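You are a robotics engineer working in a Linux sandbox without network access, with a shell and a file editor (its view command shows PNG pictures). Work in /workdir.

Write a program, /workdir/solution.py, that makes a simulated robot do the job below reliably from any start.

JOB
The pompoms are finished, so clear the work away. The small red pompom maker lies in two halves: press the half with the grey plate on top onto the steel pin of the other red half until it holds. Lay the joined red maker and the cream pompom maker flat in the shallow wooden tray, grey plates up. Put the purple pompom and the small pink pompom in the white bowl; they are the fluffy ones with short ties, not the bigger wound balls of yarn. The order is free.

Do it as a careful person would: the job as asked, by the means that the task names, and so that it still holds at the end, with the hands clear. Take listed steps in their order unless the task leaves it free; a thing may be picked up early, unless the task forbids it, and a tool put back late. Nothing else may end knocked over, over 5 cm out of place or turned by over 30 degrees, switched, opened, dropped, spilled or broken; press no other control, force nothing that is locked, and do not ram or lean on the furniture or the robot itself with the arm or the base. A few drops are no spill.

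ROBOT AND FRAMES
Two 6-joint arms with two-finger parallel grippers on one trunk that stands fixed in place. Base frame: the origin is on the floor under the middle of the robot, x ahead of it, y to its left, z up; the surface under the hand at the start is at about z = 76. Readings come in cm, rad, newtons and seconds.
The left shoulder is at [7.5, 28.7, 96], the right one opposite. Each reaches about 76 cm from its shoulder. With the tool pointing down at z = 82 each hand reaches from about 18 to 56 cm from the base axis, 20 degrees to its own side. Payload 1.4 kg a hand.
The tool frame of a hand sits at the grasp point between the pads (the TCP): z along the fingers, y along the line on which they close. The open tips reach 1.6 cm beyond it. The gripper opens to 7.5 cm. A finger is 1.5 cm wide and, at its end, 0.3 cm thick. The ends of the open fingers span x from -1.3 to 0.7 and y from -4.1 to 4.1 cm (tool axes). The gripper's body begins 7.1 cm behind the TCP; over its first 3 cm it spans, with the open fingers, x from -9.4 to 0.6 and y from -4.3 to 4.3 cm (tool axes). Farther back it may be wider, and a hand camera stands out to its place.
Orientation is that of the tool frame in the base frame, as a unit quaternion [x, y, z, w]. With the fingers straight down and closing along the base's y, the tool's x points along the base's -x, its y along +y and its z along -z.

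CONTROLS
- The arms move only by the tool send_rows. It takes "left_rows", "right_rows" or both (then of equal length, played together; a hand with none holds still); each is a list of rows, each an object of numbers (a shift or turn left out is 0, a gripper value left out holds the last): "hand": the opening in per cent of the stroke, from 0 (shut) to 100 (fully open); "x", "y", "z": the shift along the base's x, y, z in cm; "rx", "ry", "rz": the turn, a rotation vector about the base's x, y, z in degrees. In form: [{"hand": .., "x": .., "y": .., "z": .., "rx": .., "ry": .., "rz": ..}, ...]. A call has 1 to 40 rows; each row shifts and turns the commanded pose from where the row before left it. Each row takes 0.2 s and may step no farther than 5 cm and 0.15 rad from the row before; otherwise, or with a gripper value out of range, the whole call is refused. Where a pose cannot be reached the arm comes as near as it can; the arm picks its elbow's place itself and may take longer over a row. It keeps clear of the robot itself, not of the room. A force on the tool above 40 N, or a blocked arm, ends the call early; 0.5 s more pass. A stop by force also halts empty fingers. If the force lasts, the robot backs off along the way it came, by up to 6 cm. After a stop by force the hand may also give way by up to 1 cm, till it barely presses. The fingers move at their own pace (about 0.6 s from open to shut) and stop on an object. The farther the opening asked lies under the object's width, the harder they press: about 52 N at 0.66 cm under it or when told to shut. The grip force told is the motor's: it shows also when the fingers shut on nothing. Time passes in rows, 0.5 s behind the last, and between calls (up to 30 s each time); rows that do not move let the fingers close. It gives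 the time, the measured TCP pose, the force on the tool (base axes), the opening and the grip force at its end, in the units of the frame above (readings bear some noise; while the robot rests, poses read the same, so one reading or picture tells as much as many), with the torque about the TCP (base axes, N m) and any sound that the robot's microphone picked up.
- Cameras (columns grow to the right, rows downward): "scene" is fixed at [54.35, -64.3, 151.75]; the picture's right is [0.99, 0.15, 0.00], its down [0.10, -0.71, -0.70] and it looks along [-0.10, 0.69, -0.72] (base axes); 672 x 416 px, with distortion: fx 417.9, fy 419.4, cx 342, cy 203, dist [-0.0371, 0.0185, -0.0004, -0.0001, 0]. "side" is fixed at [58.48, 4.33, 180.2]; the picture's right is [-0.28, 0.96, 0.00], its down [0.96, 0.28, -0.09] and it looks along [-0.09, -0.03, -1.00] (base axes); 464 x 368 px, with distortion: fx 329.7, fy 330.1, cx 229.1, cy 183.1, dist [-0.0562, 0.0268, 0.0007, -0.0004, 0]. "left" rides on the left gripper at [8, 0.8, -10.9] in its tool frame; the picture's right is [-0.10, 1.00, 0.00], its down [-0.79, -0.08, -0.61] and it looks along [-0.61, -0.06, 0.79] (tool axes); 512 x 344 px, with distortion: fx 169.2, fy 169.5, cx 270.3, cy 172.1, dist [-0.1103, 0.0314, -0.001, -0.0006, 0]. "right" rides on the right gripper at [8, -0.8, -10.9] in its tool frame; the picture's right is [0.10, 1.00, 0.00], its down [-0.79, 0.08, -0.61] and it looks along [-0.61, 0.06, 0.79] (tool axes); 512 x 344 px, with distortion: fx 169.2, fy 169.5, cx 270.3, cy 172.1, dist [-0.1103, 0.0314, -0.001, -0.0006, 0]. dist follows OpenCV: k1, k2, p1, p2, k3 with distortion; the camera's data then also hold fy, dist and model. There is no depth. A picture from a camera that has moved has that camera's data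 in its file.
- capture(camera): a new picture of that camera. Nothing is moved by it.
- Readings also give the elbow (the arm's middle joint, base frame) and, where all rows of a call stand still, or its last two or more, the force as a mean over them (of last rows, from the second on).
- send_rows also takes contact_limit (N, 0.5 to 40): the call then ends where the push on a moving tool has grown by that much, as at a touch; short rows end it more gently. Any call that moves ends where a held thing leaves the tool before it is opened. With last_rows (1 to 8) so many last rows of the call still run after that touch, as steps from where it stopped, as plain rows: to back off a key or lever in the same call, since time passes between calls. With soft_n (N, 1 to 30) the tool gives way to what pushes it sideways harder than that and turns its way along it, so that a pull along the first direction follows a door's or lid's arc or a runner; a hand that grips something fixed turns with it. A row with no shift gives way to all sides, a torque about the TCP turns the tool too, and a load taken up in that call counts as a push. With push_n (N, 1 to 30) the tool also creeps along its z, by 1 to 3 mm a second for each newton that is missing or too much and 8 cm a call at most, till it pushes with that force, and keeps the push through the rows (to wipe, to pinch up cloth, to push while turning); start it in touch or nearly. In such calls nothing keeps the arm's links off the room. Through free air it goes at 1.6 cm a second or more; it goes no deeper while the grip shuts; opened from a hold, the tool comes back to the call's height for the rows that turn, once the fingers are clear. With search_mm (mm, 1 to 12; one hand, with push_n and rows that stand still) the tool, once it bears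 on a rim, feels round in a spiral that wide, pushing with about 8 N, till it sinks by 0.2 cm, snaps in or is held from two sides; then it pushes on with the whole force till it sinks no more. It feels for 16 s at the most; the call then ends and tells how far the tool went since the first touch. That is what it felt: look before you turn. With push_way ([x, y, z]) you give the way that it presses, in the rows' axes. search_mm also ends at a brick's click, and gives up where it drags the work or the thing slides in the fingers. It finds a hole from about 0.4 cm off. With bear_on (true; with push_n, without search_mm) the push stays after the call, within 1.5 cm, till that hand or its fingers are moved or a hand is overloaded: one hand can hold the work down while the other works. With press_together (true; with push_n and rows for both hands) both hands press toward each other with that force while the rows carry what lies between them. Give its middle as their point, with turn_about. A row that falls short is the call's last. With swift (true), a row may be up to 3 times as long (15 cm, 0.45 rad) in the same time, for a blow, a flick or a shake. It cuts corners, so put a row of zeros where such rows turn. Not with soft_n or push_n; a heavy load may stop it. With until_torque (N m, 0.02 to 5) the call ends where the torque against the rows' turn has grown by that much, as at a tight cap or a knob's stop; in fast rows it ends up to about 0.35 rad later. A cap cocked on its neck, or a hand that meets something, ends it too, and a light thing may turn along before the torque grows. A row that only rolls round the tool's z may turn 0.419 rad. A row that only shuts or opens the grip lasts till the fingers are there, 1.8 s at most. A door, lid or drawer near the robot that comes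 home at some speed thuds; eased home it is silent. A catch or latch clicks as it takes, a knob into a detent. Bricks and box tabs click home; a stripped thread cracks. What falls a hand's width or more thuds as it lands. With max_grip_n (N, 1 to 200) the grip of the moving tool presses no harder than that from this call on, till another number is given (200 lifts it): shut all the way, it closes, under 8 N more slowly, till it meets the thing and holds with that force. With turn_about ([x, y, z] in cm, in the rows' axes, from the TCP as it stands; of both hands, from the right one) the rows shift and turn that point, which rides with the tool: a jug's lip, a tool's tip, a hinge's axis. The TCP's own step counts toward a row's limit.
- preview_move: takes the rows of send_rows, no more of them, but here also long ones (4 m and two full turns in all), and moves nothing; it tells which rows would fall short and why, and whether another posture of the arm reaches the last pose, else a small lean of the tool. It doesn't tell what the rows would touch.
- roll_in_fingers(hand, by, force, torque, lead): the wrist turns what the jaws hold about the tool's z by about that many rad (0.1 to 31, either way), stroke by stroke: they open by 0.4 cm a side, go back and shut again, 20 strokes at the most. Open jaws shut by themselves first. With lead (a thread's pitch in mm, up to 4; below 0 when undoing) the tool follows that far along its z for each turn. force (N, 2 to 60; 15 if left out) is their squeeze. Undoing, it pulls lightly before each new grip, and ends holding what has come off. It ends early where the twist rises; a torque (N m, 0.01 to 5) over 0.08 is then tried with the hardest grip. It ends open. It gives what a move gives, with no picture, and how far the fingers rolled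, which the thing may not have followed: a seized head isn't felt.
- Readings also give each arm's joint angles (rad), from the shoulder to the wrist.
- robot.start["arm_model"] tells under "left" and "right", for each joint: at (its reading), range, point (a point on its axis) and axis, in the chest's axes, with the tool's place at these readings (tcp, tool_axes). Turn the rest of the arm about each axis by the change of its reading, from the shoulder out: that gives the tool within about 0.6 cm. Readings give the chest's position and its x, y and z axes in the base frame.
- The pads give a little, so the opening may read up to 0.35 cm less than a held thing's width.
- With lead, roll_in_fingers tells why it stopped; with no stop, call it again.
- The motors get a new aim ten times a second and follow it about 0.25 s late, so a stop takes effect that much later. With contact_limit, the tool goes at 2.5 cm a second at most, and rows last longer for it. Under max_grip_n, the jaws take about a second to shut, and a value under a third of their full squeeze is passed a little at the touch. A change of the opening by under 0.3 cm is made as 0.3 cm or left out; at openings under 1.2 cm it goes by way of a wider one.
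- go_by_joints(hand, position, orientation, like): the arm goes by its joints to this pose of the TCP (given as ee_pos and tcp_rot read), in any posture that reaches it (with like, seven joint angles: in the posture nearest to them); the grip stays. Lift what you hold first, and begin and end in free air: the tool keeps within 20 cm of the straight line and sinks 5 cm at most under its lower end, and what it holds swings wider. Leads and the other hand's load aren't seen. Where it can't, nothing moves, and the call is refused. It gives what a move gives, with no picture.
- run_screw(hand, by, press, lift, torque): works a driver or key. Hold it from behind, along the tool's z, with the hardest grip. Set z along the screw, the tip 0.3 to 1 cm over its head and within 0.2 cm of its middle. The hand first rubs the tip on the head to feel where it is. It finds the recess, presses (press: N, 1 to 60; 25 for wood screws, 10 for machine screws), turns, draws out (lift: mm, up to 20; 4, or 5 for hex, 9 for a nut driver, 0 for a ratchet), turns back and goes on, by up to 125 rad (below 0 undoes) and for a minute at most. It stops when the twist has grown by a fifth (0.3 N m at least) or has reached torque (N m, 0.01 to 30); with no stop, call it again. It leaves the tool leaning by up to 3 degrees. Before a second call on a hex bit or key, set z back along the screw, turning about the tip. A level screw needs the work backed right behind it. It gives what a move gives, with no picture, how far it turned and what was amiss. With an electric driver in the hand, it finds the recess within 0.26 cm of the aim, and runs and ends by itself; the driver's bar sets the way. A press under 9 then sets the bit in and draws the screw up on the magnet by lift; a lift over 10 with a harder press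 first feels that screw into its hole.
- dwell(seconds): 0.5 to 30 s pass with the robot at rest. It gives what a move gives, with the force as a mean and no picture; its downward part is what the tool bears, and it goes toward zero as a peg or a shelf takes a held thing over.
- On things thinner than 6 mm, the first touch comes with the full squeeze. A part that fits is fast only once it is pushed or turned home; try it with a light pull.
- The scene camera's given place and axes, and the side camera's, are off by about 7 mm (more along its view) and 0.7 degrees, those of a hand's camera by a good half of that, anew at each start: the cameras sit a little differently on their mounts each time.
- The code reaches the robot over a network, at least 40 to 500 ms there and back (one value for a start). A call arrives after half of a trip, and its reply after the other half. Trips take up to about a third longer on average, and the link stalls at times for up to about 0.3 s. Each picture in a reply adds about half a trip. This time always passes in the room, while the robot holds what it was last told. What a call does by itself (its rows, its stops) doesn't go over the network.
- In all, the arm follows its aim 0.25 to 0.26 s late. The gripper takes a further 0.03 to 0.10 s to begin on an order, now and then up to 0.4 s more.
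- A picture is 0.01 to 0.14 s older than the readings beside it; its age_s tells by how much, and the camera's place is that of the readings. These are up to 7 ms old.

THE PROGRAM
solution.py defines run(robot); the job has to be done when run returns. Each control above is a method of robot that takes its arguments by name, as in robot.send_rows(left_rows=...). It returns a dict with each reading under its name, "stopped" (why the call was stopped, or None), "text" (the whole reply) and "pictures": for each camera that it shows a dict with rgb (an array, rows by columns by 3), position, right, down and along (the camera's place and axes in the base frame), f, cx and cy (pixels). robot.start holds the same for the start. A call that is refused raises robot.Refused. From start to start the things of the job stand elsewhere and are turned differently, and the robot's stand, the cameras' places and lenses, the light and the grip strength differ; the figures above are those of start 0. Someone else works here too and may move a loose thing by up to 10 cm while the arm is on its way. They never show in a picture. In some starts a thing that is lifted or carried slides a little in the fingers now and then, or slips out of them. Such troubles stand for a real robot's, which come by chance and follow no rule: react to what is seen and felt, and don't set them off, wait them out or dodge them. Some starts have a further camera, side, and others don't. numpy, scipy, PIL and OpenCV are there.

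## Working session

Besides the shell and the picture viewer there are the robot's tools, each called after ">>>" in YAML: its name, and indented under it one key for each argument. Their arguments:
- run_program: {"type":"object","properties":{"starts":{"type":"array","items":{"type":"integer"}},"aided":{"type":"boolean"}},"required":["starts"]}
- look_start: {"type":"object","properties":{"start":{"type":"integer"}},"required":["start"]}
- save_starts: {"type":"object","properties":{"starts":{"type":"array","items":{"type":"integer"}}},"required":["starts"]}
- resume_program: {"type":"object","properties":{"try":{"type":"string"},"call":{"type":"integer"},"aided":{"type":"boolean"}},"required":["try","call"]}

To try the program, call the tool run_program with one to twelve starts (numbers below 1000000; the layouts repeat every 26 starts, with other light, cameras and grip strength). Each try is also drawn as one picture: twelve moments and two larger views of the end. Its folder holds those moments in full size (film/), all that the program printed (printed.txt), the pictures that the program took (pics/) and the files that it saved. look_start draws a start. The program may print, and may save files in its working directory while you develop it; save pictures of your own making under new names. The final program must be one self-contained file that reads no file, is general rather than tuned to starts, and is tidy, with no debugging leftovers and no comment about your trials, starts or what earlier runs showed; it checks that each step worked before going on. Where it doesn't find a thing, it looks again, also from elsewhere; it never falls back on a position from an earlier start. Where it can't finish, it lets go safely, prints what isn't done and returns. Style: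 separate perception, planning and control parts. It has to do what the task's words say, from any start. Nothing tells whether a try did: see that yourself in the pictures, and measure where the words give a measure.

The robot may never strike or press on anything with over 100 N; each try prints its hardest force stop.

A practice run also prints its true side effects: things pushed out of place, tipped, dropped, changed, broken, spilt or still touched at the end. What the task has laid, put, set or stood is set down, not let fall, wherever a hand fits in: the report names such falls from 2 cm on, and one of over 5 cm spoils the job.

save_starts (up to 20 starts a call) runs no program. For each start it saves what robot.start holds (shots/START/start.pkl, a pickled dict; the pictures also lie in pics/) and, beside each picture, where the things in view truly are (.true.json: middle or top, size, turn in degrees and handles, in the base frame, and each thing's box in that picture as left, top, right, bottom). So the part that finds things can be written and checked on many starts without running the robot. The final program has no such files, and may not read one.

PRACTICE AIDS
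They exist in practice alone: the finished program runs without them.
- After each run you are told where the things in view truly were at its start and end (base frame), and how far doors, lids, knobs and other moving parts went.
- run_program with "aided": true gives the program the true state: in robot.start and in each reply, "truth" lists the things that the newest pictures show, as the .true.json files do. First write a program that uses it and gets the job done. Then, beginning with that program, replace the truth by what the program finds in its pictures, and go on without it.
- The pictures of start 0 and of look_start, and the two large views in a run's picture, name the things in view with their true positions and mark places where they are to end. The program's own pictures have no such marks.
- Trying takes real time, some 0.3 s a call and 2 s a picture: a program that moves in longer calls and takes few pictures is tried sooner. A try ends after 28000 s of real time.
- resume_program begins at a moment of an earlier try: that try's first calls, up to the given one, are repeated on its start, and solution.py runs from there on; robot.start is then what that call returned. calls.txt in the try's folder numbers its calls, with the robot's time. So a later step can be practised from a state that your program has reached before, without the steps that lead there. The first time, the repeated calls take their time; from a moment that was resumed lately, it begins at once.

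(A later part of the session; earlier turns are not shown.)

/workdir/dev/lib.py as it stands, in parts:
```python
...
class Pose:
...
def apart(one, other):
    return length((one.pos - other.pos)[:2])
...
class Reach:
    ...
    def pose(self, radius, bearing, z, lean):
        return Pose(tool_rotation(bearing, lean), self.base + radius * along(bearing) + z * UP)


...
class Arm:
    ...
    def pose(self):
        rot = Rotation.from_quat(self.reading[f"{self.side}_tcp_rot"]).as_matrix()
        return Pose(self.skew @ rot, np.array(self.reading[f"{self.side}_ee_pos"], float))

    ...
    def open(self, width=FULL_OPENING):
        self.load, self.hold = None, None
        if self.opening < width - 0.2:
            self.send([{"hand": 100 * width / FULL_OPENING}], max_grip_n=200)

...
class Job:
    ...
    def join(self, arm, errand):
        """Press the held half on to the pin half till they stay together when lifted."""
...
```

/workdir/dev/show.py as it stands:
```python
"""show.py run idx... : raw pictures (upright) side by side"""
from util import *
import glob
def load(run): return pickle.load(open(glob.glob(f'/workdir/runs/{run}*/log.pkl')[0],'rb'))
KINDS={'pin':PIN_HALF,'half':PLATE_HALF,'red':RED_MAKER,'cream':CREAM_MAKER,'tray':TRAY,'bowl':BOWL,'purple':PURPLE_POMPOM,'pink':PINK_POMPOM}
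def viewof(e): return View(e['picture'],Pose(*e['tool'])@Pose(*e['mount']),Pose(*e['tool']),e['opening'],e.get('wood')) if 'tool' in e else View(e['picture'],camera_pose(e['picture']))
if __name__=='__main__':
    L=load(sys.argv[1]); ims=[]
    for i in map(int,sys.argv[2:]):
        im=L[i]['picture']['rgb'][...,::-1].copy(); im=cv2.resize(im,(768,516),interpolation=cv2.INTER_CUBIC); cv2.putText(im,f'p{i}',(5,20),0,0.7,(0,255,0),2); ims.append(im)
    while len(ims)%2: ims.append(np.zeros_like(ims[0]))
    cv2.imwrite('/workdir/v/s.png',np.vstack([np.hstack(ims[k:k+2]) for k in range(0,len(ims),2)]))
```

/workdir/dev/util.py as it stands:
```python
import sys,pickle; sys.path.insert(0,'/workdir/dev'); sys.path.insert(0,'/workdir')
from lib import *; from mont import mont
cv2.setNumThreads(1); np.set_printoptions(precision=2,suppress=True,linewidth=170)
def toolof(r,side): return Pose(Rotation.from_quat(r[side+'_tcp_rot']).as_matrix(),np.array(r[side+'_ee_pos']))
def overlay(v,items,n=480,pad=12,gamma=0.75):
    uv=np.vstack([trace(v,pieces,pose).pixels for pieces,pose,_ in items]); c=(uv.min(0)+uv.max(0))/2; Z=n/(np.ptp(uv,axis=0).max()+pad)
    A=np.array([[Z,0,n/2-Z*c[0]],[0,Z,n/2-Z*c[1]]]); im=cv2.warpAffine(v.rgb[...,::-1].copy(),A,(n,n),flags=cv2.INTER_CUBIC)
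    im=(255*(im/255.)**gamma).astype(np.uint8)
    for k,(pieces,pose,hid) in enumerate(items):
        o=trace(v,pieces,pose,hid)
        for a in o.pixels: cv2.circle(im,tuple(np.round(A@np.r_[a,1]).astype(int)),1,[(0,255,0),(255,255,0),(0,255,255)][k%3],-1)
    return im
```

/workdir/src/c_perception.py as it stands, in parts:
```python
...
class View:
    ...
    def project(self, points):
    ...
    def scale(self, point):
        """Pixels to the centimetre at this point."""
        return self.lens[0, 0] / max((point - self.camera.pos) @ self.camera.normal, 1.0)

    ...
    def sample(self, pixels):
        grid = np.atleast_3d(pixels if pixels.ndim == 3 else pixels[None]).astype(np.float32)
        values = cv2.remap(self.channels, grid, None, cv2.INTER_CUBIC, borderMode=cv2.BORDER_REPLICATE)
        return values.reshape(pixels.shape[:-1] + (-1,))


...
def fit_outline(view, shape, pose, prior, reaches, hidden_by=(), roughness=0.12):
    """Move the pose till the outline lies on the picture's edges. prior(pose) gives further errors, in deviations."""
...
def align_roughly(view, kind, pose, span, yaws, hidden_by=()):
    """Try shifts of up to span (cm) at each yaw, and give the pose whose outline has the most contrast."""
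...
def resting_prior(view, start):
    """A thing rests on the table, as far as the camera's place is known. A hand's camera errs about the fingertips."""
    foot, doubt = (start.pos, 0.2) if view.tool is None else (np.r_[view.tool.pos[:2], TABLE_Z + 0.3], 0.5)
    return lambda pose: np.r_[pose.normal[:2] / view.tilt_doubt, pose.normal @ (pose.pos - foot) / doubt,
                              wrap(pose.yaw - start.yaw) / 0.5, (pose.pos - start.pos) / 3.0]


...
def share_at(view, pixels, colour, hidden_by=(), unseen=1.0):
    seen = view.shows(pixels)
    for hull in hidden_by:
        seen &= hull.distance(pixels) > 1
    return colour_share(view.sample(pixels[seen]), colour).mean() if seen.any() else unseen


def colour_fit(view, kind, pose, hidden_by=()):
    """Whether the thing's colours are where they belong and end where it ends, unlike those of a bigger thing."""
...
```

View /workdir/v/s.png

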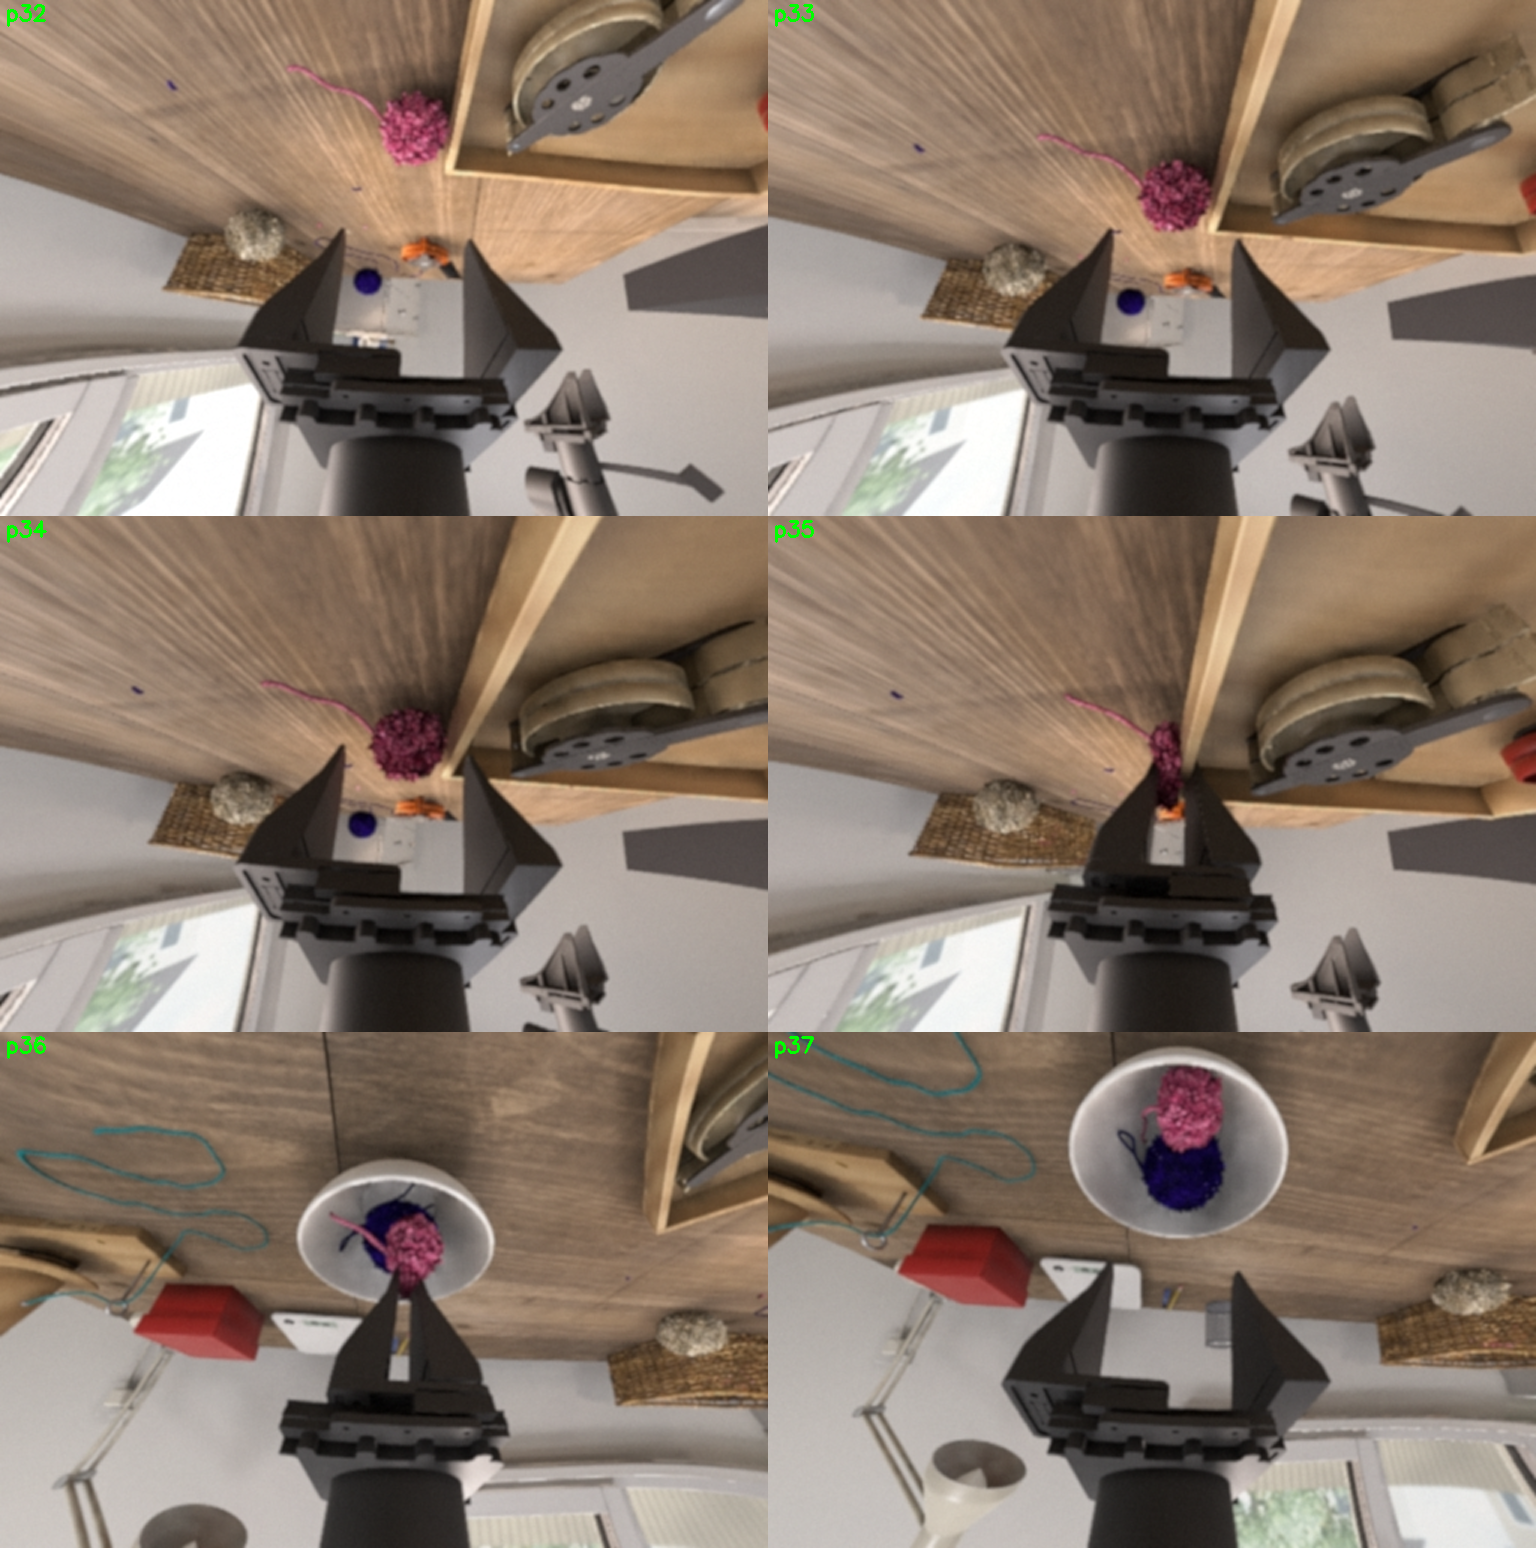

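```bash
cd /workdir/dev && python3 show.py 011_start1 41 42 47 52 53 54; awk '$1>=282 && $1<=316' ../runs/011_start1/moves.txt
```

```text
282 r approach<take pos [57.38  9.33 80.69] lag [ 0.14 -0.14  0.45] [ 0.4 -0.3  0.1] F [-1.1, -0.5, 1.5] w 7.5 0.1 t 463.8
283 r approach<take pos [57.49  9.48 80.22] lag [ 0.16 -0.03  0.64] [ 0.7 -0.6  0.2] F [1.3, 2.1, 2.0] w 7.5 0.0 t 464.9
285 r approach<take pos [57.52  9.45 79.71] lag [ 0.02 -0.17  0.13] [ 0.3 -0.4 -0.1] F [-5.4, -4.8, 0.5] w 7.5 0.0 t 466.5
286 r approach<take pos [57.74  9.65 80.03] lag [ 0.1  -0.1   0.02] [ 0.2 -0.6 -0.3] F [1.1, 0.2, 0.5] w 7.5 0.0 t 467.6
287 r lower<take pos [57.7   9.7  79.99] lag [ 0.09 -0.03  0.28] [ 0.2 -0.5 -0.1] F [-0.4, -1.3, 0.9] w 7.5 0.1 t 468.7
288 r lower<take pos [57.79  9.75 79.95] lag [0.19 0.06 0.54] [ 0.4 -0.6 -0.1] F [-1.3, -1.4, 2.2] w 7.5 0.1 t 469.9
289 r lower<take pos [57.72  9.62 79.59] lag [0.18 0.   0.48] [ 0.5 -0.7 -0.1] F [5.1, 4.2, 1.9] w 7.5 0.0 t 471.0
290 r lower<take pos [57.62  9.63 79.31] lag [0.1  0.02 0.5 ] [ 0.4 -0.7 -0.1] F [-1.6, -1.0, 1.3] w 7.5 0.1 t 472.0
291 r lower<take pos [57.47  9.54 78.4 ] lag [-0.08 -0.06 -0.11] [-0.  -0.2 -0. ] F [-9.1, -7.6, 1.9] w 7.5 0.1 t 473.2
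292 r lower<take pos [57.59  9.56 78.09] lag [-0.07 -0.07 -0.08] [-0.2  0.  -0.1] F [-6.3, -5.4, 1.9] w 7.5 0.0 t 474.3
293 r lower<take pos [57.86  9.78 78.03] lag [0.15 0.12 0.19] [ 0.2 -0.5 -0. ] F [4.2, 3.7, 0.4] w 7.5 0.1 t 475.4
294 r lower<take pos [57.8   9.7  77.78] lag [0.18 0.13 0.24] [ 0.3 -0.6 -0. ] F [2.3, 1.6, 1.0] w 7.5 0.0 t 476.4
296 r rise<take pos [57.32  9.21 78.6 ] lag [-0.3  -0.36 -1.94] [-1.   0.7 -0.1] F [1.4, 2.1, -2.1] w 0.9 8.7 t 483.6
297 r rise<take pos [57.29  9.24 79.87] lag [-0.33 -0.33 -2.01] [-1.   0.8 -0. ] F [2.3, 2.1, -2.3] w 0.9 8.9 t 484.9
300 r travel<carry pos [38.3  -8.9  79.02] lag [-0.22  0.12 -0.88] [-0.3  0.1  0.8] F [6.5, 3.4, -1.9] w 0.9 8.8 t 490.8
302 r lower<put pos [38.52 -9.03 78.74] lag [-0.11  0.05 -0.51] [-0.2 -0.3  0.5] F [0.1, 1.2, 0.4] w 0.9 8.6 t 492.8
303 r lower<put pos [38.68 -8.88 78.6 ] lag [ 0.05  0.19 -0.15] [ 0.2 -0.9  0.6] F [0.3, 1.8, 2.1] w 0.9 8.6 t 493.9
304 r lower<put pos [38.53 -8.96 78.29] lag [-0.02  0.18 -0.1 ] [ 0.3 -0.6  0.4] F [-1.0, 0.4, 1.9] w 0.93 9.4 t 494.9
305 r lower<put pos [38.61 -8.98 78.14] lag [0.07 0.19 0.09] [ 0.6 -0.9  0.2] F [2.1, 1.2, 2.1] w 0.93 8.7 t 496.1
306 r lower<put pos [38.53 -9.02 77.91] lag [0.03 0.17 0.08] [ 0.6 -0.7  0.1] F [-1.1, -0.6, 1.9] w 0.93 8.9 t 497.1
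307 r relax<let_go pos [38.54 -8.88 77.83] lag [ 0.01  0.14 -0.08] [ 0.1 -0.2  0.1] F [1.0, 0.9, 1.3] w 0.93 9.1 t 498.2
308 r open pos [38.69 -8.09 77.76] lag [ 0.16  0.93 -0.15] [ 2.2 -0.8 -0. ] F [0.8, 2.2, 1.1] w 4.8 0.1 t 499.6
309 r rise<let_go pos [38.07 -8.95 85.05] lag [-0.46  0.07 -1.31] [0.  0.9 0. ] F [0.3, -0.5, -2.7] w 4.83 0.0 t 502.2
310 r rise<let_go pos [38.01 -8.95 85.73] lag [-0.52  0.07 -1.34] [0.  0.9 0. ] F [0.2, 0.2, -2.5] w 4.83 0.1 t 503.2
311 r open pos [38.13 -8.93 85.87] lag [-0.4   0.09 -1.2 ] [-0.1  0.7  0. ] F [-0.4, 0.4, -2.2] w 7.5 0.0 t 504.6
312 r relax<recover pos [38.09 -8.91 85.41] lag [-0.04  0.02 -0.46] [ 0.1 -0.2 -0. ] F [2.6, 1.8, 1.3] w 7.5 0.1 t 505.9
312 r open pos [38.09 -8.91 85.41] lag [-0.04  0.02 -0.46] [ 0.1 -0.2 -0. ] F [2.6, 1.8, 1.3] w 7.5 0.1 t 505.9
313 l relax<recover pos [24.31 46.4  97.21] lag [ 0.03 -0.06 -0.15] [ 0.   0.  -0.1] F [-1.0, 0.9, 1.0] w 7.5 0.0 t 507.0
313 l open pos [24.31 46.4  97.21] lag [ 0.03 -0.06 -0.15] [ 0.   0.  -0.1] F [-1.0, 0.9, 1.0] w 7.5 0.0 t 507.0
314 r travel<park pos [ 23.71 -46.7   97.55] lag [ 0.18 -0.34 -0.45] [-0.7 -0.2 -0.2] F [1.5, -0.9, 0.8] w 7.5 0.1 t 512.9
316 r open pos [ 23.71 -46.7   97.55] lag [ 0.18 -0.34 -0.45] [-0.7 -0.2 -0.2] F [1.5, -0.9, 0.8] w 7.5 0.1 t 512.9
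```

View /workdir/v/s.png

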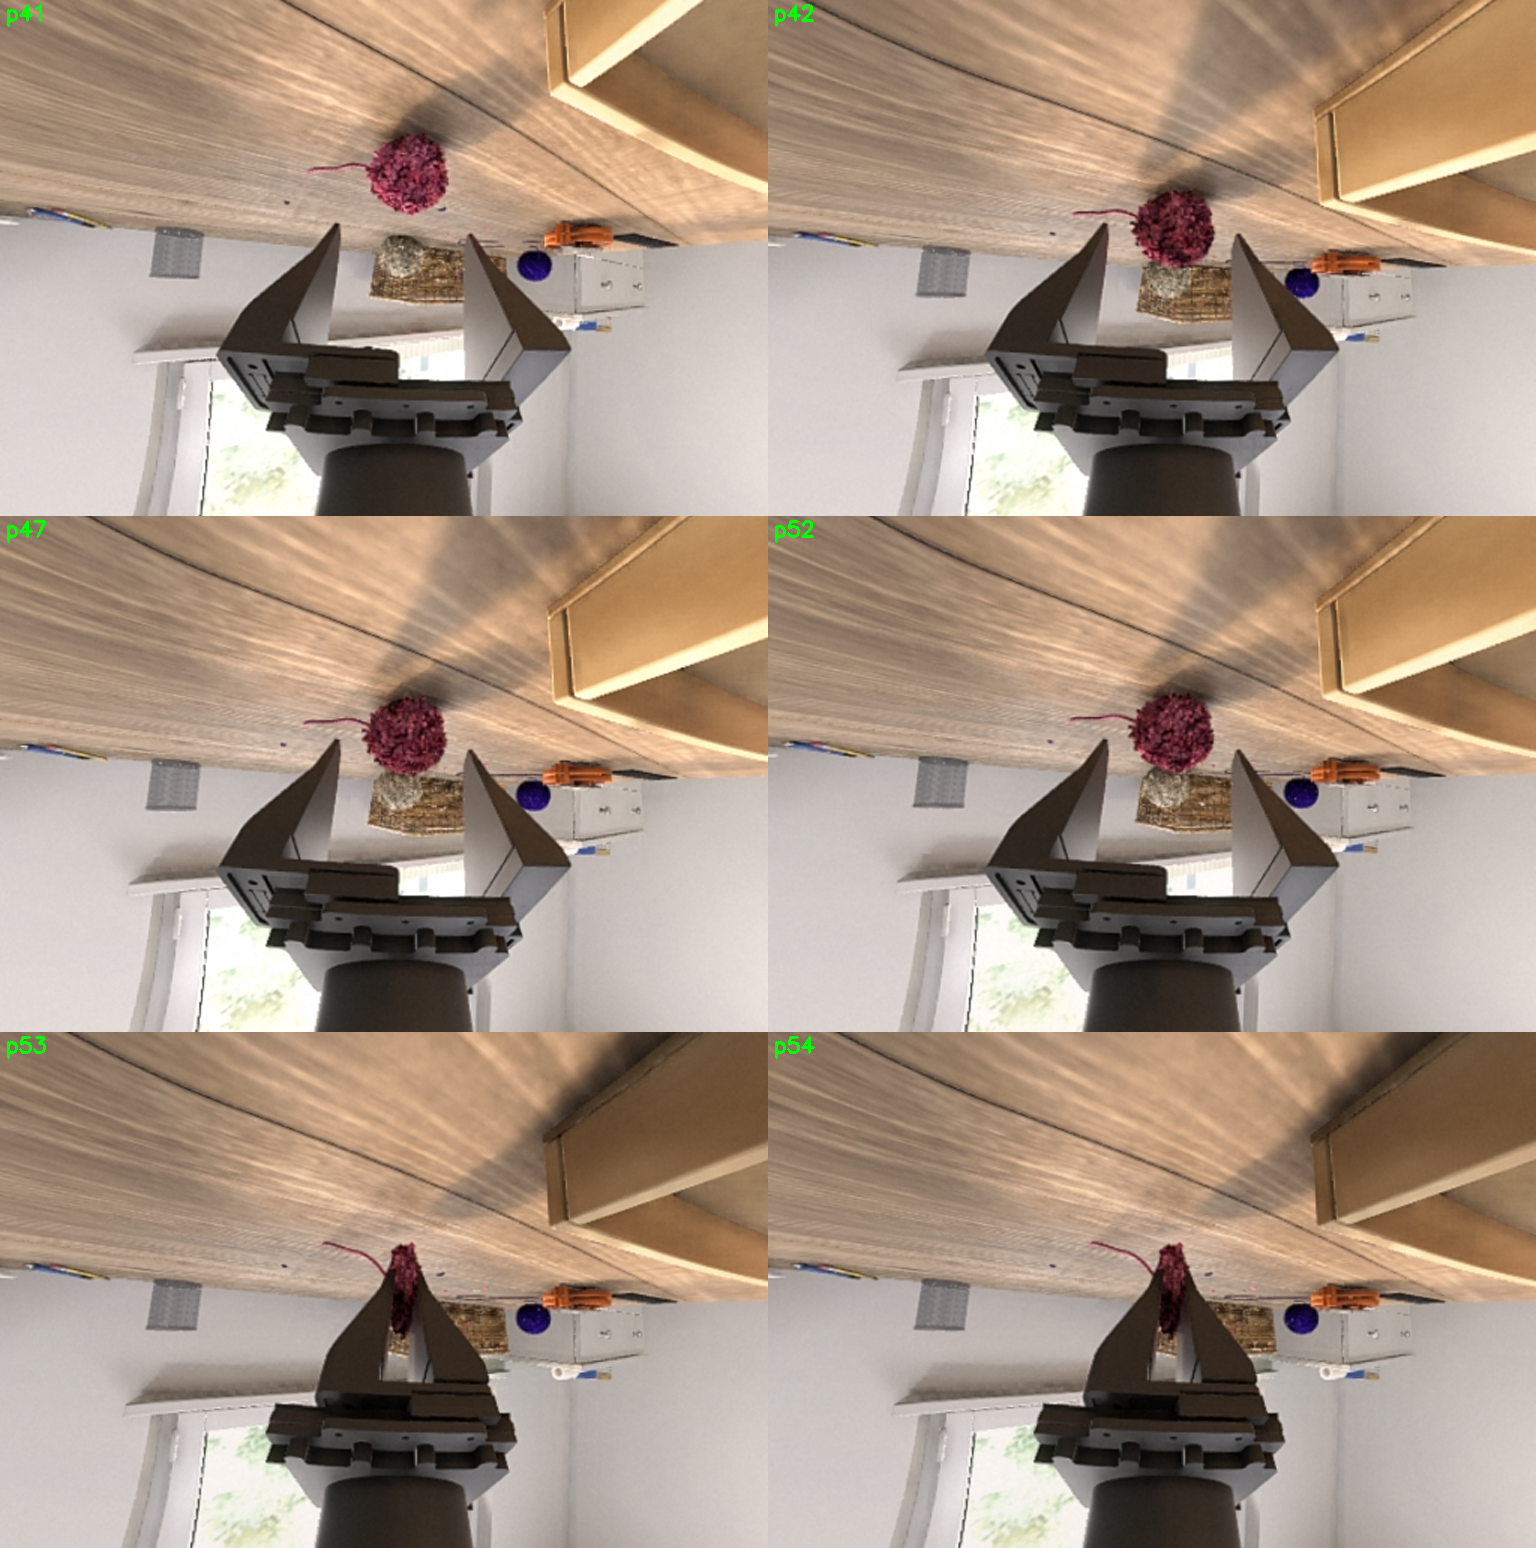

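```bash
cd /workdir/dev && cat util.py | head -30; cat > t19.py <<'EOF'
from show import *
L=load(sys.argv[1]); k=sys.argv[2]
for i in map(int,sys.argv[3:]):
    e=L[i]; v=viewof(e); kind=KINDS[k]; exp=Pose(*e['world'][k])
    start=align_roughly(v,kind,exp,1.5,[0.0])
    wide=np.clip(0.55*v.scale(start.pos),2.5,8.0)
    m=fit_outline(v,kind.shape,start,resting_prior(v,start),(wide,0.75*wide+0.5,0.4*wide+1.2,2.0,2.0),(),0.3)
    col,pts=kind.swatches[0]
    ch=v.sample(v.project(m.pose(pts))); b=ch[:,0]
    print(i,'exp',exp.pos.round(1),'start',start.pos.round(1),'fit',m.pose.pos.round(1),'score %.2f seen %.2f tilt %.2f'%(m.score,m.seen_share,m.pose.tilt),'colourfit %.2f'%colour_fit(v,kind,m.pose),'share %.2f'%share_at(v,v.project(m.pose(pts)),col),'br %.2f'%b.mean(),(ch[:,1:3]/(b[:,None]+0.15)).mean(0).round(2),'wood',v.wood.round())
EOF
python3 t19.py 011_start1 pink 40 41 42 46 47 51 52 58 59 60; python3 t19.py 011_start2 pink 32 33 34
```

```text
import sys,pickle; sys.path.insert(0,'/workdir/dev'); sys.path.insert(0,'/workdir')
from lib import *; from mont import mont
cv2.setNumThreads(1); np.set_printoptions(precision=2,suppress=True,linewidth=170)
def toolof(r,side): return Pose(Rotation.from_quat(r[side+'_tcp_rot']).as_matrix(),np.array(r[side+'_ee_pos']))
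def overlay(v,items,n=480,pad=12,gamma=0.75):
    uv=np.vstack([trace(v,pieces,pose).pixels for pieces,pose,_ in items]); c=(uv.min(0)+uv.max(0))/2; Z=n/(np.ptp(uv,axis=0).max()+pad)
    A=np.array([[Z,0,n/2-Z*c[0]],[0,Z,n/2-Z*c[1]]]); im=cv2.warpAffine(v.rgb[...,::-1].copy(),A,(n,n),flags=cv2.INTER_CUBIC)
    im=(255*(im/255.)**gamma).astype(np.uint8)
    for k,(pieces,pose,hid) in enumerate(items):
        o=trace(v,pieces,pose,hid)
        for a in o.pixels: cv2.circle(im,tuple(np.round(A@np.r_[a,1]).astype(int)),1,[(0,255,0),(255,255,0),(0,255,255)][k%3],-1)
    return im
40 exp [58.3 10.  76. ] start [58.8  9.9 76. ] fit [57.9  9.4 76.7] score 0.90 seen 1.00 tilt 0.01 colourfit 1.00 share 1.00 br 0.73 [0.52 0.36] wood [168. 140. 116.]
41 exp [57.8  9.5 76.7] start [57.2  9.  76.7] fit [57.9  9.5 76.2] score 0.87 seen 1.00 tilt 0.01 colourfit 1.00 share 0.85 br 0.53 [0.51 0.3 ] wood [178. 148. 123.]
42 exp [57.9  9.6 76.2] start [57.8  9.7 76.2] fit [58.1 10.  76.1] score 0.82 seen 1.00 tilt 0.01 colourfit 0.00 share 0.10 br 0.36 [0.56 0.22] wood [174. 145. 121.]
46 exp [58.   9.4 76.5] start [57.8  9.  76.5] fit [58.2  9.3 76.2] score 0.89 seen 1.00 tilt 0.03 colourfit 1.00 share 0.67 br 0.46 [0.54 0.29] wood [174. 145. 120.]
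47 exp [58.   9.4 76.2] start [57.5  9.  76.2] fit [58.2  9.5 76. ] score 0.84 seen 1.00 tilt 0.02 colourfit 0.29 share 0.27 br 0.34 [0.57 0.24] wood [178. 148. 124.]
51 exp [57.9  9.3 76.6] start [57.5  9.2 76.6] fit [58.   9.6 76.2] score 0.88 seen 1.00 tilt 0.02 colourfit 1.00 share 0.75 br 0.50 [0.52 0.3 ] wood [180. 150. 125.]
52 exp [57.9  9.6 76.2] start [57.9  9.6 76.2] fit [58.1  9.9 76. ] score 0.81 seen 1.00 tilt 0.01 colourfit 0.83 share 0.48 br 0.40 [0.52 0.26] wood [173. 144. 120.]
58 exp [39.1 -9.4 76. ] start [39.1 -9.1 76. ] fit [38.7 -9.1 76.9] score 0.96 seen 1.00 tilt 0.02 colourfit 1.00 share 1.00 br 0.94 [0.49 0.36] wood [155. 130. 109.]
59 exp [38.6 -9.2 76.9] start [38.6 -9.  76.9] fit [38.7 -9.  76.8] score 0.95 seen 1.00 tilt 0.01 colourfit 1.00 share 1.00 br 0.94 [0.49 0.37] wood [141. 119. 100.]
60 exp [38.7 -8.9 76.8] start [38.7 -8.9 76.8] fit [38.8 -9.  76.6] score 0.94 seen 1.00 tilt 0.01 colourfit 1.00 share 1.00 br 0.80 [0.56 0.38] wood [141. 119. 100.]
32 exp [48.4 10.  76. ] start [48.4  9.5 76. ] fit [48.3  9.2 76.4] score 0.83 seen 1.00 tilt 0.01 colourfit 1.00 share 1.00 br 0.82 [0.47 0.38] wood [165. 136. 110.]
33 exp [48.4  9.2 76.4] start [48.3  8.6 76.4] fit [48.5  9.4 75.9] score 0.83 seen 1.00 tilt 0.01 colourfit 1.00 share 1.00 br 0.57 [0.49 0.35] wood [153. 125. 102.]
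34 exp [48.5  9.4 75.9] start [48.5  9.4 75.9] fit [48.6  9.8 75.7] score 0.72 seen 1.00 tilt 0.01 colourfit 1.00 share 0.98 br 0.52 [0.44 0.33] wood [143. 117.  94.]
```

```bash
cd /workdir/dev && cat lib.py | head -60; cat t3.py
```

```text
"""Clear the pompom work away: join the red maker, lay both makers in the tray, put both pompoms in the bowl.

The parts are geometry, shapes, perception, planning, control and the job itself. Lengths are in cm, angles in rad.
"""
import itertools
from collections import Counter, defaultdict
from contextlib import suppress
from dataclasses import dataclass
from functools import partial

import cv2
import numpy as np
from scipy.spatial.transform import Rotation

TABLE_Z = 76.0
UP = np.array([0.0, 0.0, 1.0])
SIDES = ("right", "left")


# ======================================================================================================== geometry

def rotation(vector):
    return cv2.Rodrigues(np.asarray(vector, float))[0]


def rotation_vector(matrix):
    return Rotation.from_matrix(matrix).as_rotvec()


def wrap(angle, period=2 * np.pi):
    return (angle + period / 2) % period - period / 2


def length(vector):
    return np.linalg.norm(vector, axis=-1)


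def heading(vector):
    return np.arctan2(vector[..., 1], vector[..., 0])


def along(angle):
    return np.array([np.cos(angle), np.sin(angle), 0.0])


def uprighting(normal):
    """The least rotation that turns the normal straight up."""
    axis = np.cross(normal, UP)
    return rotation(axis * np.arctan2(length(axis), normal[2]) / (length(axis) + 1e-12))


@dataclass(frozen=True)
class Pose:
    rot: np.ndarray
    pos: np.ndarray

    @staticmethod
    def flat(x, y, z, yaw=0.0):
        return Pose(rotation(yaw * UP), np.array([x, y, z], float))

import sys,pickle,time,collections; sys.path.insert(0,'/workdir/dev'); sys.path.insert(0,'/workdir')
from lib import *; import truth; from base import parse
cv2.setNumThreads(1)
K=dict(pin=PIN_HALF,half=PLATE_HALF,cream=CREAM_MAKER,purple=PURPLE_POMPOM,pink=PINK_POMPOM,bowl=BOWL,tray=TRAY)
def one(s):
    st=pickle.load(open(f'/workdir/shots/{s}/start.pkl','rb')); o=parse(truth.things(s)); out=[]
    if 'cream' not in o: o['cream']=dict(centre=list(np.array(o['half']['centre'])+[16,18,0]),yaw=90)
    for cam in ('scene','side'):
        if cam not in st['pictures']: continue
        v=View(st['pictures'][cam],camera_pose(st['pictures'][cam]))
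        for k in keys:
            t0=time.time(); F=sorted(search(v,K[k]),key=lambda s:-s.score); c=np.array(o[k].get('centre',o[k].get('top')))[:2]
            good=[f for f in F if length(f.pose.pos[:2]-c)<5]; bad=[f for f in F if length(f.pose.pos[:2]-c)>=5]
            g=good[0] if good else None
            out.append((s,cam,k,g.score if g else 0,length(g.pose.pos[:2]-c) if g else np.nan,np.degrees(wrap(g.pose.yaw-np.radians(o[k]['yaw']),np.pi)) if g and K[k].form in('maker','tray') else 0,bad[0].score if bad else 0,bad[0].pose.pos[:2].round() if bad else None,time.time()-t0))
    return out
keys=sys.argv[2].split(',') if len(sys.argv)>2 else list(K)
if __name__=='__main__':
    from multiprocessing import Pool
    R=sum(Pool(2).map(one,eval(sys.argv[1])),[])
    for k in keys:
        r=[x for x in R if x[2]==k]; P=lambda i:np.nanpercentile(np.abs([x[i] for x in r]),[0,10,50,90,100]).round(2)
        print(k,'score',P(3),'err',P(4),'yaw',P(5),'false',P(6),'t',P(8)[2])
        for x in r:
            if x[3]<x[6]+0.12 or x[3]<0.3 or abs(x[5])>15: print('    ',x[0],x[1],round(x[3],2),round(x[4],1),round(x[5]),round(x[6],2),x[7])
```

```bash
cd /workdir/dev && cat > t20.py <<'EOF'
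from show import *
import glob
for run in sorted(glob.glob('/workdir/runs/01[01]*/log.pkl')):
    L=pickle.load(open(run,'rb'))
    for k in ('pin','pink','purple'):
        rows=[]
        for i,e in enumerate(L):
            if 'tool' not in e or k not in e['world'] or e['load']==k: continue
            v=viewof(e); kind=KINDS[k]; exp=Pose(*e['world'][k])
            if apart(exp,v.tool)>15 or (k=='pin' and e['load']): continue
            start=align_roughly(v,kind,exp,1.5,[exp.yaw])
            wide=np.clip(0.55*v.scale(start.pos),2.5,8.0)
            m=fit_outline(v,kind.shape,start,resting_prior(v,start),(wide,0.75*wide+0.5,0.4*wide+1.2,2.0,2.0),(),0.3)
            if m.score<0.6: continue
            col,pts=kind.swatches[0]
            ch=v.sample(v.project(m.pose(pts))); b=ch[:,0]; r,bl=(ch[:,1:3]/(b[:,None]+0.15)).mean(0)
            rows.append(f'b{b.mean():.2f} r{r:.2f} x{bl-(0.3*r if k!="purple" else r):.2f}')
        print(run.split('/')[-2],k,' | '.join(rows[:8]))
EOF
python3 t20.py
```

```text
010_start3 pin b0.88 r0.63 x-0.13 | b0.97 r0.49 x-0.06 | b0.94 r0.49 x-0.06
010_start3 pink b0.61 r0.05 x0.12 | b0.88 r0.09 x0.15 | b0.59 r0.49 x0.27 | b0.48 r0.52 x0.23 | b0.43 r0.45 x0.23
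010_start3 purple b0.18 r0.10 x1.09 | b0.19 r0.11 x1.13 | b0.22 r0.13 x1.23 | b0.17 r0.11 x1.08 | b0.24 r0.13 x1.16 | b0.19 r0.11 x1.11 | b0.24 r0.13 x1.19 | b0.24 r0.15 x1.12
011_start0 pin b0.84 r0.74 x-0.16 | b0.63 r0.73 x-0.16 | b0.53 r0.60 x-0.12 | b1.07 r0.72 x-0.15 | b1.04 r0.78 x-0.19 | b1.05 r0.81 x-0.20
011_start0 pink b0.71 r0.49 x0.18 | b0.59 r0.52 x0.17 | b0.78 r0.50 x0.18 | b0.90 r0.49 x0.23 | b0.64 r0.55 x0.19 | b0.61 r0.54 x0.19 | b0.90 r0.52 x0.19 | b0.80 r0.51 x0.19
011_start0 purple b0.24 r0.16 x1.11 | b0.19 r0.15 x1.04 | b0.20 r0.14 x1.02 | b0.18 r0.15 x1.06 | b0.23 r0.16 x1.10 | b0.16 r0.13 x0.97 | b0.13 r0.12 x0.92 | b0.24 r0.15 x1.07
011_start1 pin b0.86 r0.38 x-0.04
011_start1 pink b0.77 r0.59 x0.12 | b0.43 r0.35 x0.07 | b0.65 r0.62 x0.10 | b0.73 r0.52 x0.20 | b0.53 r0.51 x0.15 | b0.36 r0.56 x0.05 | b0.72 r0.54 x0.19 | b0.46 r0.54 x0.12
011_start1 purple b0.23 r0.16 x1.10 | b0.18 r0.14 x1.03 | b0.19 r0.12 x0.98 | b0.16 r0.14 x1.01 | b0.23 r0.16 x1.05 | b0.16 r0.15 x0.96 | b0.16 r0.13 x0.94 | b0.27 r0.16 x1.13
011_start2 pin b0.99 r0.69 x-0.13 | b0.98 r0.70 x-0.15
011_start2 pink b0.78 r0.54 x0.19 | b0.82 r0.47 x0.23 | b0.57 r0.49 x0.20 | b0.52 r0.44 x0.20 | b0.95 r0.48 x0.25 | b0.94 r0.48 x0.25
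011_start2 purple b0.24 r0.14 x1.11 | b0.26 r0.15 x1.15 | b0.25 r0.14 x1.17 | b0.27 r0.14 x1.15 | b0.24 r0.14 x1.13 | b0.23 r0.15 x1.15 | b0.20 r0.13 x1.12 | b0.28 r0.16 x1.18
011_start4 pin b0.66 r0.28 x-0.01 | b0.69 r0.28 x-0.01 | b0.73 r0.14 x0.01
011_start4 pink b1.13 r0.47 x0.28 | b1.15 r0.45 x0.29 | b1.21 r0.44 x0.29 | b0.98 r0.53 x0.23 | b0.76 r0.59 x0.22 | b0.75 r0.53 x0.20 | b0.75 r0.59 x0.19 | b0.82 r0.56 x0.19
011_start4 purple b0.26 r0.12 x1.15 | b0.30 r0.01 x0.49 | b0.30 r-0.00 x0.46 | b0.36 r-0.04 x0.11 | b0.16 r0.14 x0.98 | b0.14 r0.10 x0.92 | b0.10 r0.08 x0.82 | b0.25 r0.13 x1.01
```

```bash
cd /workdir && head -90 runs/011_start0/trace.txt; cat dev/t5.py
```

```text
#4 p1 SURVEY tray:[40.6 17.7]e0.6 bowl:[ 67.7 -25.4]e0.9 half:[ 45.4 -16.4]e0.8 pin:[51.2 -2.6]e0.7 cream:[61.5  1.4] purple:[70.2 -4.7]e0.9 pink:[57.8 15.4]e0.6 {'scene': [0.0, 0.0], 'side': [0.0, 0.0]}
ERRAND half ('half', 'direct')
   #6 p2 see half 0.73 s1.0 [ 46.26 -17.09  76.16] d [ 0.9 -0.7  0.2] tilt [-0.9 -1.5] err [ 0.3 -0.1]
   #6 grasp right lean 15 az 84
   #11 p3 see half 0.80 s1.0 [ 46.42 -16.93  76.  ] d [ 0.2  0.2 -0.2] tilt [ 1.9 -1.9] err [0.4 0.1]
   #14 p4 see half 0.77 s1.0 [ 46.28 -16.84  76.05] d [-0.1  0.1  0.1] tilt [-0.2  1. ] err [0.3 0.2]
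   #20 shut w 4.49 F 35.4
   #22 p5 hold half [-0.5  -0.    1.85] d [-0.11  0.03  0.01] turn [ 0.   1.7 -0.4]
   #24 p6 see pin 0.90 s0.7 [51.32 -2.56 76.47] d [-0.3  0.4  0.5] tilt [ 2.4 -0.8] err [-0.5  0.5]
   #24 p6 nb  purple [69.81 -3.22 76.86] d [-0.4  1.4  0.9] err [-1.1  2. ]
   #24 SETBACK there is no good way to put the red half with the grey plate down
   #27 place [ 39. -12.  76.] cost 0.7 lean 14
   #41 lowered, borne True off [0.05 0.04 1.44] lag 1.8
#50 p11 SURVEY tray:[40.6 17.8]e0.7 bowl:[ 67.7 -25.3]e0.9 half:[ 38.6 -11.4]e0.9 pin:[51.2 -2.6]e0.8 cream:[61.5  1.4] purple:[70.2 -4.6]e0.9 pink:[57.9 15.4]e0.6 {'scene': [0.0, 0.0], 'side': [0.0, 0.1]}
ERRAND half ('half', 'direct')
   #52 p12 see half 0.73 s1.0 [ 38.94 -12.17  76.39] d [ 0.4 -0.7  0.4] tilt [-1.1 -1.1] err [-0.3 -0.1]
   #52 grasp right lean 15 az -2
   #56 p13 see half 0.77 s1.0 [ 39.17 -12.26  76.14] d [ 0.2 -0.1 -0.2] tilt [-0.6 -2.3] err [-0.  -0.2]
   #58 p14 see half 0.75 s1.0 [ 39.09 -12.23  76.11] d [-0.1  0.  -0. ] tilt [0.2 0.5] err [-0.1 -0.1]
   #65 shut w 4.49 F 35.8
   #67 p15 hold half [-0.46 -0.01  1.85] d [ 0.07 -0.18  0.06] turn [ 0.6 -0.3  0.7]
   #69 p16 see pin 0.91 s0.6 [51.57 -2.65 76.42] d [ 0.3 -0.1  0.4] tilt [ 1.3 -2.3] err [-0.2  0.5]
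   #69 p16 nb  purple [70.11 -3.3  77.04] d [-0.1  1.4  1. ] err [-0.8  1.9]
   #69 SETBACK there is no good way to put the red half with the grey plate down
   #72 place [ 42. -21.  76.] cost 0.9 lean 16
   #85 lowered, borne True off [-0.11 -0.02  1.4 ] lag 1.7
#94 p21 SURVEY tray:[40.6 17.8]e0.7 bowl:[ 67.7 -25.3]e0.9 half:[ 41.6 -20.4]e0.9 pin:[51.3 -2.5]e0.8 cream:[61.5  1.4] purple:[70.2 -4.6]e0.9 pink:[57.9 15.5]e0.6 {'scene': [0.0, 0.0], 'side': [0.0, 0.1]}
ERRAND half ('half', 'direct')
   #96 p22 see half 0.76 s1.0 [ 41.77 -21.02  76.3 ] d [ 0.1 -0.6  0.3] tilt [-1.5  0. ] err [-0.4 -0. ]
   #96 grasp right lean 0 az -27
   #100 p23 see half 0.74 s1.0 [ 42.28 -20.99  75.86] d [ 0.5  0.  -0.4] tilt [-0.1 -3.1] err [0.1 0. ]
   #103 p24 see half 0.76 s1.0 [ 42.3  -21.19  75.65] d [ 0.  -0.2 -0.2] tilt [-0. -0.] err [ 0.1 -0.2]
   #116 lowered, borne True off [ 0.1  -0.07  0.16] lag 1.7
   #118 shut w 4.49 F 35.5
   #120 SETBACK there is no good way to put the red half with the grey plate down
   #123 place [ 42. -12.  76.] cost 0.4 lean 0
   #126 lowered, borne False off [-0.01 -0.02 -0.36] lag 0.5
   #136 lowered, borne True off [-0.04  0.07  1.18] lag 1.8
#145 p30 SURVEY tray:[40.6 17.8]e0.7 bowl:[ 67.7 -25.3]e0.9 half:[ 41.2 -11.5]e0.8 pin:[51.2 -2.5]e0.8 cream:[61.5  1.4] purple:[70.2 -4.6]e0.9 pink:[57.8 15.4]e0.6 {'scene': [0.0, 0.0], 'side': [0.0, 0.1]}
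ERRAND half ('pin', 'relay')
   #147 p31 see pin 0.84 s1.0 [51.82 -4.3  76.83] d [ 0.6 -1.8  0.8] tilt [2.3 0.1] err [ 0.  -1.2]
   #147 p31 nb  half [ 42.28 -13.67  76.51] d [ 1.  -2.1  0.5] err [ 0.5 -1.6]
   #147 p31 nb  purple [71.46 -5.75 76.65] d [ 1.2 -1.   0.7] err [ 0.6 -0.6]
   #147 grasp left lean 28 az -62
   #151 p32 see pin 0.77 s1.0 [51.53 -4.29 76.81] d [-0.3  0.  -0. ] tilt [0.9 0.7] err [-0.3 -1.2]
   #153 p33 see pin 0.68 s1.0 [51.57 -4.37 76.81] d [ 0.  -0.1  0. ] tilt [-0.   0.3] err [-0.2 -1.3]
   #156 shut w 4.54 F 36.2
   #159 p34 hold pin [ 0.14 -0.01  1.98] d [ 0.04 -0.14 -0.04] turn [0.5 0.3 0.1]
   #161 p35 hold pin [0.25 0.   1.78] d [ 0.1   0.01 -0.2 ] turn [ 2.  -2.5  2.9]
   #161 place [36. -6. 76.] cost 1.3 lean 26
   #175 lowered, borne True off [ 0.1  -0.19  1.95] lag 1.7
#183 p38 SURVEY tray:[40.8 17.7]e0.5 bowl:[ 67.8 -25.4]e0.7 half:[ 41.4 -11.6]e0.7 pin:[35.7 -4.1]e0.6 cream:[61.7  1.3] purple:[70.3 -4.7]e0.8 pink:[58.  15.3]e0.5 {'scene': [0.0, 0.0], 'side': [0.1, -0.0]}
ERRAND half ('half', 'direct')
   #185 p39 see half 0.81 s1.0 [ 42.26 -12.09  76.09] d [ 0.9 -0.5  0.1] tilt [ 0.  -2.8] err [0.5 0. ]
   #185 p39 nb  tray [39.02 17.07 75.84] d [-1.8 -0.3 -0.2] err [-2.  -0.1]
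   #185 grasp right lean 0 az 27
   #190 p40 see half 0.82 s1.0 [ 42.17 -12.13  75.94] d [-0.1 -0.  -0.1] tilt [ 1.1 -1.6] err [ 0.4 -0. ]
   #192 p41 see half 0.79 s1.0 [ 42.06 -12.15  75.96] d [-0.1 -0.   0. ] tilt [0.5 0.3] err [ 0.3 -0. ]
   #201 shut w 4.51 F 35.9
   #205 p43 see pin 0.93 s0.7 [36.24 -4.54 76.47] d [0.4 0.7 0.3] tilt [2.1 2.7] err [0.1 0.1]
   #205 place [36.24 -4.54 78.17] cost 0.4 lean 0
   #215 p44 beneath 0.80 rel [ 0.04 -0.2   3.02] tilt 0.4 toolz 81.19 true [-0.1 -0.1  3.4]
   #221 p45 beneath 0.78 rel [0.04 0.04 2.76] tilt 0.2 toolz 80.89 true [-0.1  0.1  3.1]
   #231 lowered, borne True off [ 0.02 -0.02  2.01] lag 1.8
   #231 threaded False [-0.01  0.01  2.21]
   #235 p46 hangs False side 0.16 table 0.99 true [2.  2.1 5. ]
   #237 p47 see pin 0.92 s0.8 [36.67 -4.81 76.33] d [ 0.5 -0.4 -0. ] tilt [ 0.5 -0.6] err [ 0.6 -0.2]
   #237 place [36.67 -4.81 78.03] cost 0.4 lean 0
   #247 p48 beneath 0.74 rel [ 0.19 -0.32  2.93] tilt 0.2 toolz 81.03 true [ 0.2 -0.3  3.2]
   #250 p49 beneath 0.79 rel [ 0.08 -0.09  2.91] tilt 0.1 toolz 81.00 true [ 0.1 -0.1  3.2]
   #264 lowered, borne True off [-0.03  0.11  1.26] lag 1.8
   #264 threaded True [-0.04 -0.1   1.46]
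   #271 TEXT ['heard: snap']
   #272 pressed snap=True z 79.53
   #276 p50 hangs True side 0.89 table 0.00 true [0.  0.  1.6]
ONWARD direct
   #278 p51 see tray 0.88 s0.5 [40.28 17.59 76.19] d [1.3 0.5 0.4] tilt [-0.5 -0.5] err [-0.7  0.4]
   #278 place [38.3  11.18 76.59] cost 3.8 lean 0
   #288 p52 hold red [-0.23  0.02  3.69] d [-0.15  0.04  0.22] turn [ 0.2  0.9 -0.6]
   #296 lowered, borne True off [0.18 0.27 1.25] lag 1.8
   #303 p53 see tray 0.92 s0.9 [41.19 16.54 75.9 ] d [ 0.9 -1.1 -0.3] tilt [1.9 2.5] err [ 0.2 -0.7]
   #303 p53 see red 0.79 s1.0 [39.23 10.28 76.14] d [-0. -0. -0.] tilt [-0. -0.] err [ 0.6 -0.9]
   #303 CHECK ['red'] True
#306 p55 SURVEY tray:[40.8 17.2]e0.2 bowl:[ 67.8 -25.9]e0.6 cream:[61.7  0.8] purple:[70.3 -5.2]e0.6 pink:[58.  14.8]e0.3 {'scene': [0.0, 0.0], 'side': [0.1, -0.5]}
ERRAND cream ('cream', 'direct')
   #308 p56 see cream 0.65 s1.0 [62.51  1.69 76.13] d [0.8 0.9 0.1] tilt [3.2 1.5] err [0.5 0.7]
   #308 grasp right lean 46 az 53
   #312 p57 see cream 0.62 s1.0 [62.53  1.54 76.03] d [ 0.  -0.2 -0.1] tilt [-1.3 -0.4] err [0.5 0.5]
   #315 p58 see cream 0.48 s1.0 [62.65  1.28 75.97] d [ 0.1 -0.3 -0.1] tilt [0.1 0.3] err [0.6 0.3]
   #332 shut w 6.51 F 36.7
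from util import *
import time,truth
from base import Kin,parse
st=pickle.load(open('shots/3/start.pkl','rb')); rng=np.random.default_rng(0)
for side in SIDES:
    K=Kin(st,side); R=Reach(st,side); E=[]
    for i in range(200):
        q=K.q0+rng.uniform(-1,1,6)*[1,.6,.6,.8,.8,1.5]; p,Rm=K.fk(q)
        a,_=R._angles(Rm[None],p[None]); E.append(np.minimum(a[0]-R.limits[0],R.limits[1]-a[0])-np.minimum(q-K.rng[:,0],K.rng[:,1]-q))
    if __name__=="__main__": print(np.percentile(np.abs(E),95,axis=0).round(4).tolist())
def world_of(s):
    o=parse(truth.things(s)); W={}
    if 'cream' not in o: o['cream']=dict(centre=list(np.array(o['half']['centre'])+[16,18,0]),yaw=90)
    for k,kind in dict(pin=PIN_HALF,half=PLATE_HALF,cream=CREAM_MAKER,purple=PURPLE_POMPOM,pink=PINK_POMPOM,bowl=BOWL,tray=TRAY).items():
        W[kind]=Pose.flat(*o[k].get('centre',o[k].get('top'))[:2],76,np.radians(o[k].get('yaw',0)) if kind.form!='pompom' else 0)
    return W
def desc(t,W,kind,reaches):
    if not np.isfinite(t.cost): return '   --- none ---      '
    p=plan_placement(reaches[t.side],W,kind,t.hold,t.berths); lean=lambda x:np.degrees(np.arccos(-x.rot[2,2]))
    W[kind]=p.berth
    return f'{t.side[0]} {t.cost:4.1f} l{lean(t.hold):2.0f}/{lean(p.tool):2.0f} a{np.degrees(wrap(heading(t.hold.rot[:,1])-np.pi/2,np.pi)):4.0f}'
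if __name__=='__main__':
  for s in range(26):
    st=pickle.load(open(f'shots/{s}/start.pkl','rb')); reaches={side:Reach(st,side) for side in SIDES}; W=world_of(s); out=[]; t0=time.time()
    out.append(desc(plan_transfer(reaches,W,PLATE_HALF,pin_berths(W)),W,PLATE_HALF,reaches))
    W[RED_MAKER]=W.pop(PIN_HALF); W.pop(PLATE_HALF)
    for kind in HOMES:
        b=(tray_berths if kind.form=='maker' else bowl_berths)(W,kind)
        out.append(desc(plan_transfer(reaches,W,kind,b),W,kind,reaches))
    print(f'{s:2d}',' | '.join(out),round(time.time()-t0,1))
```

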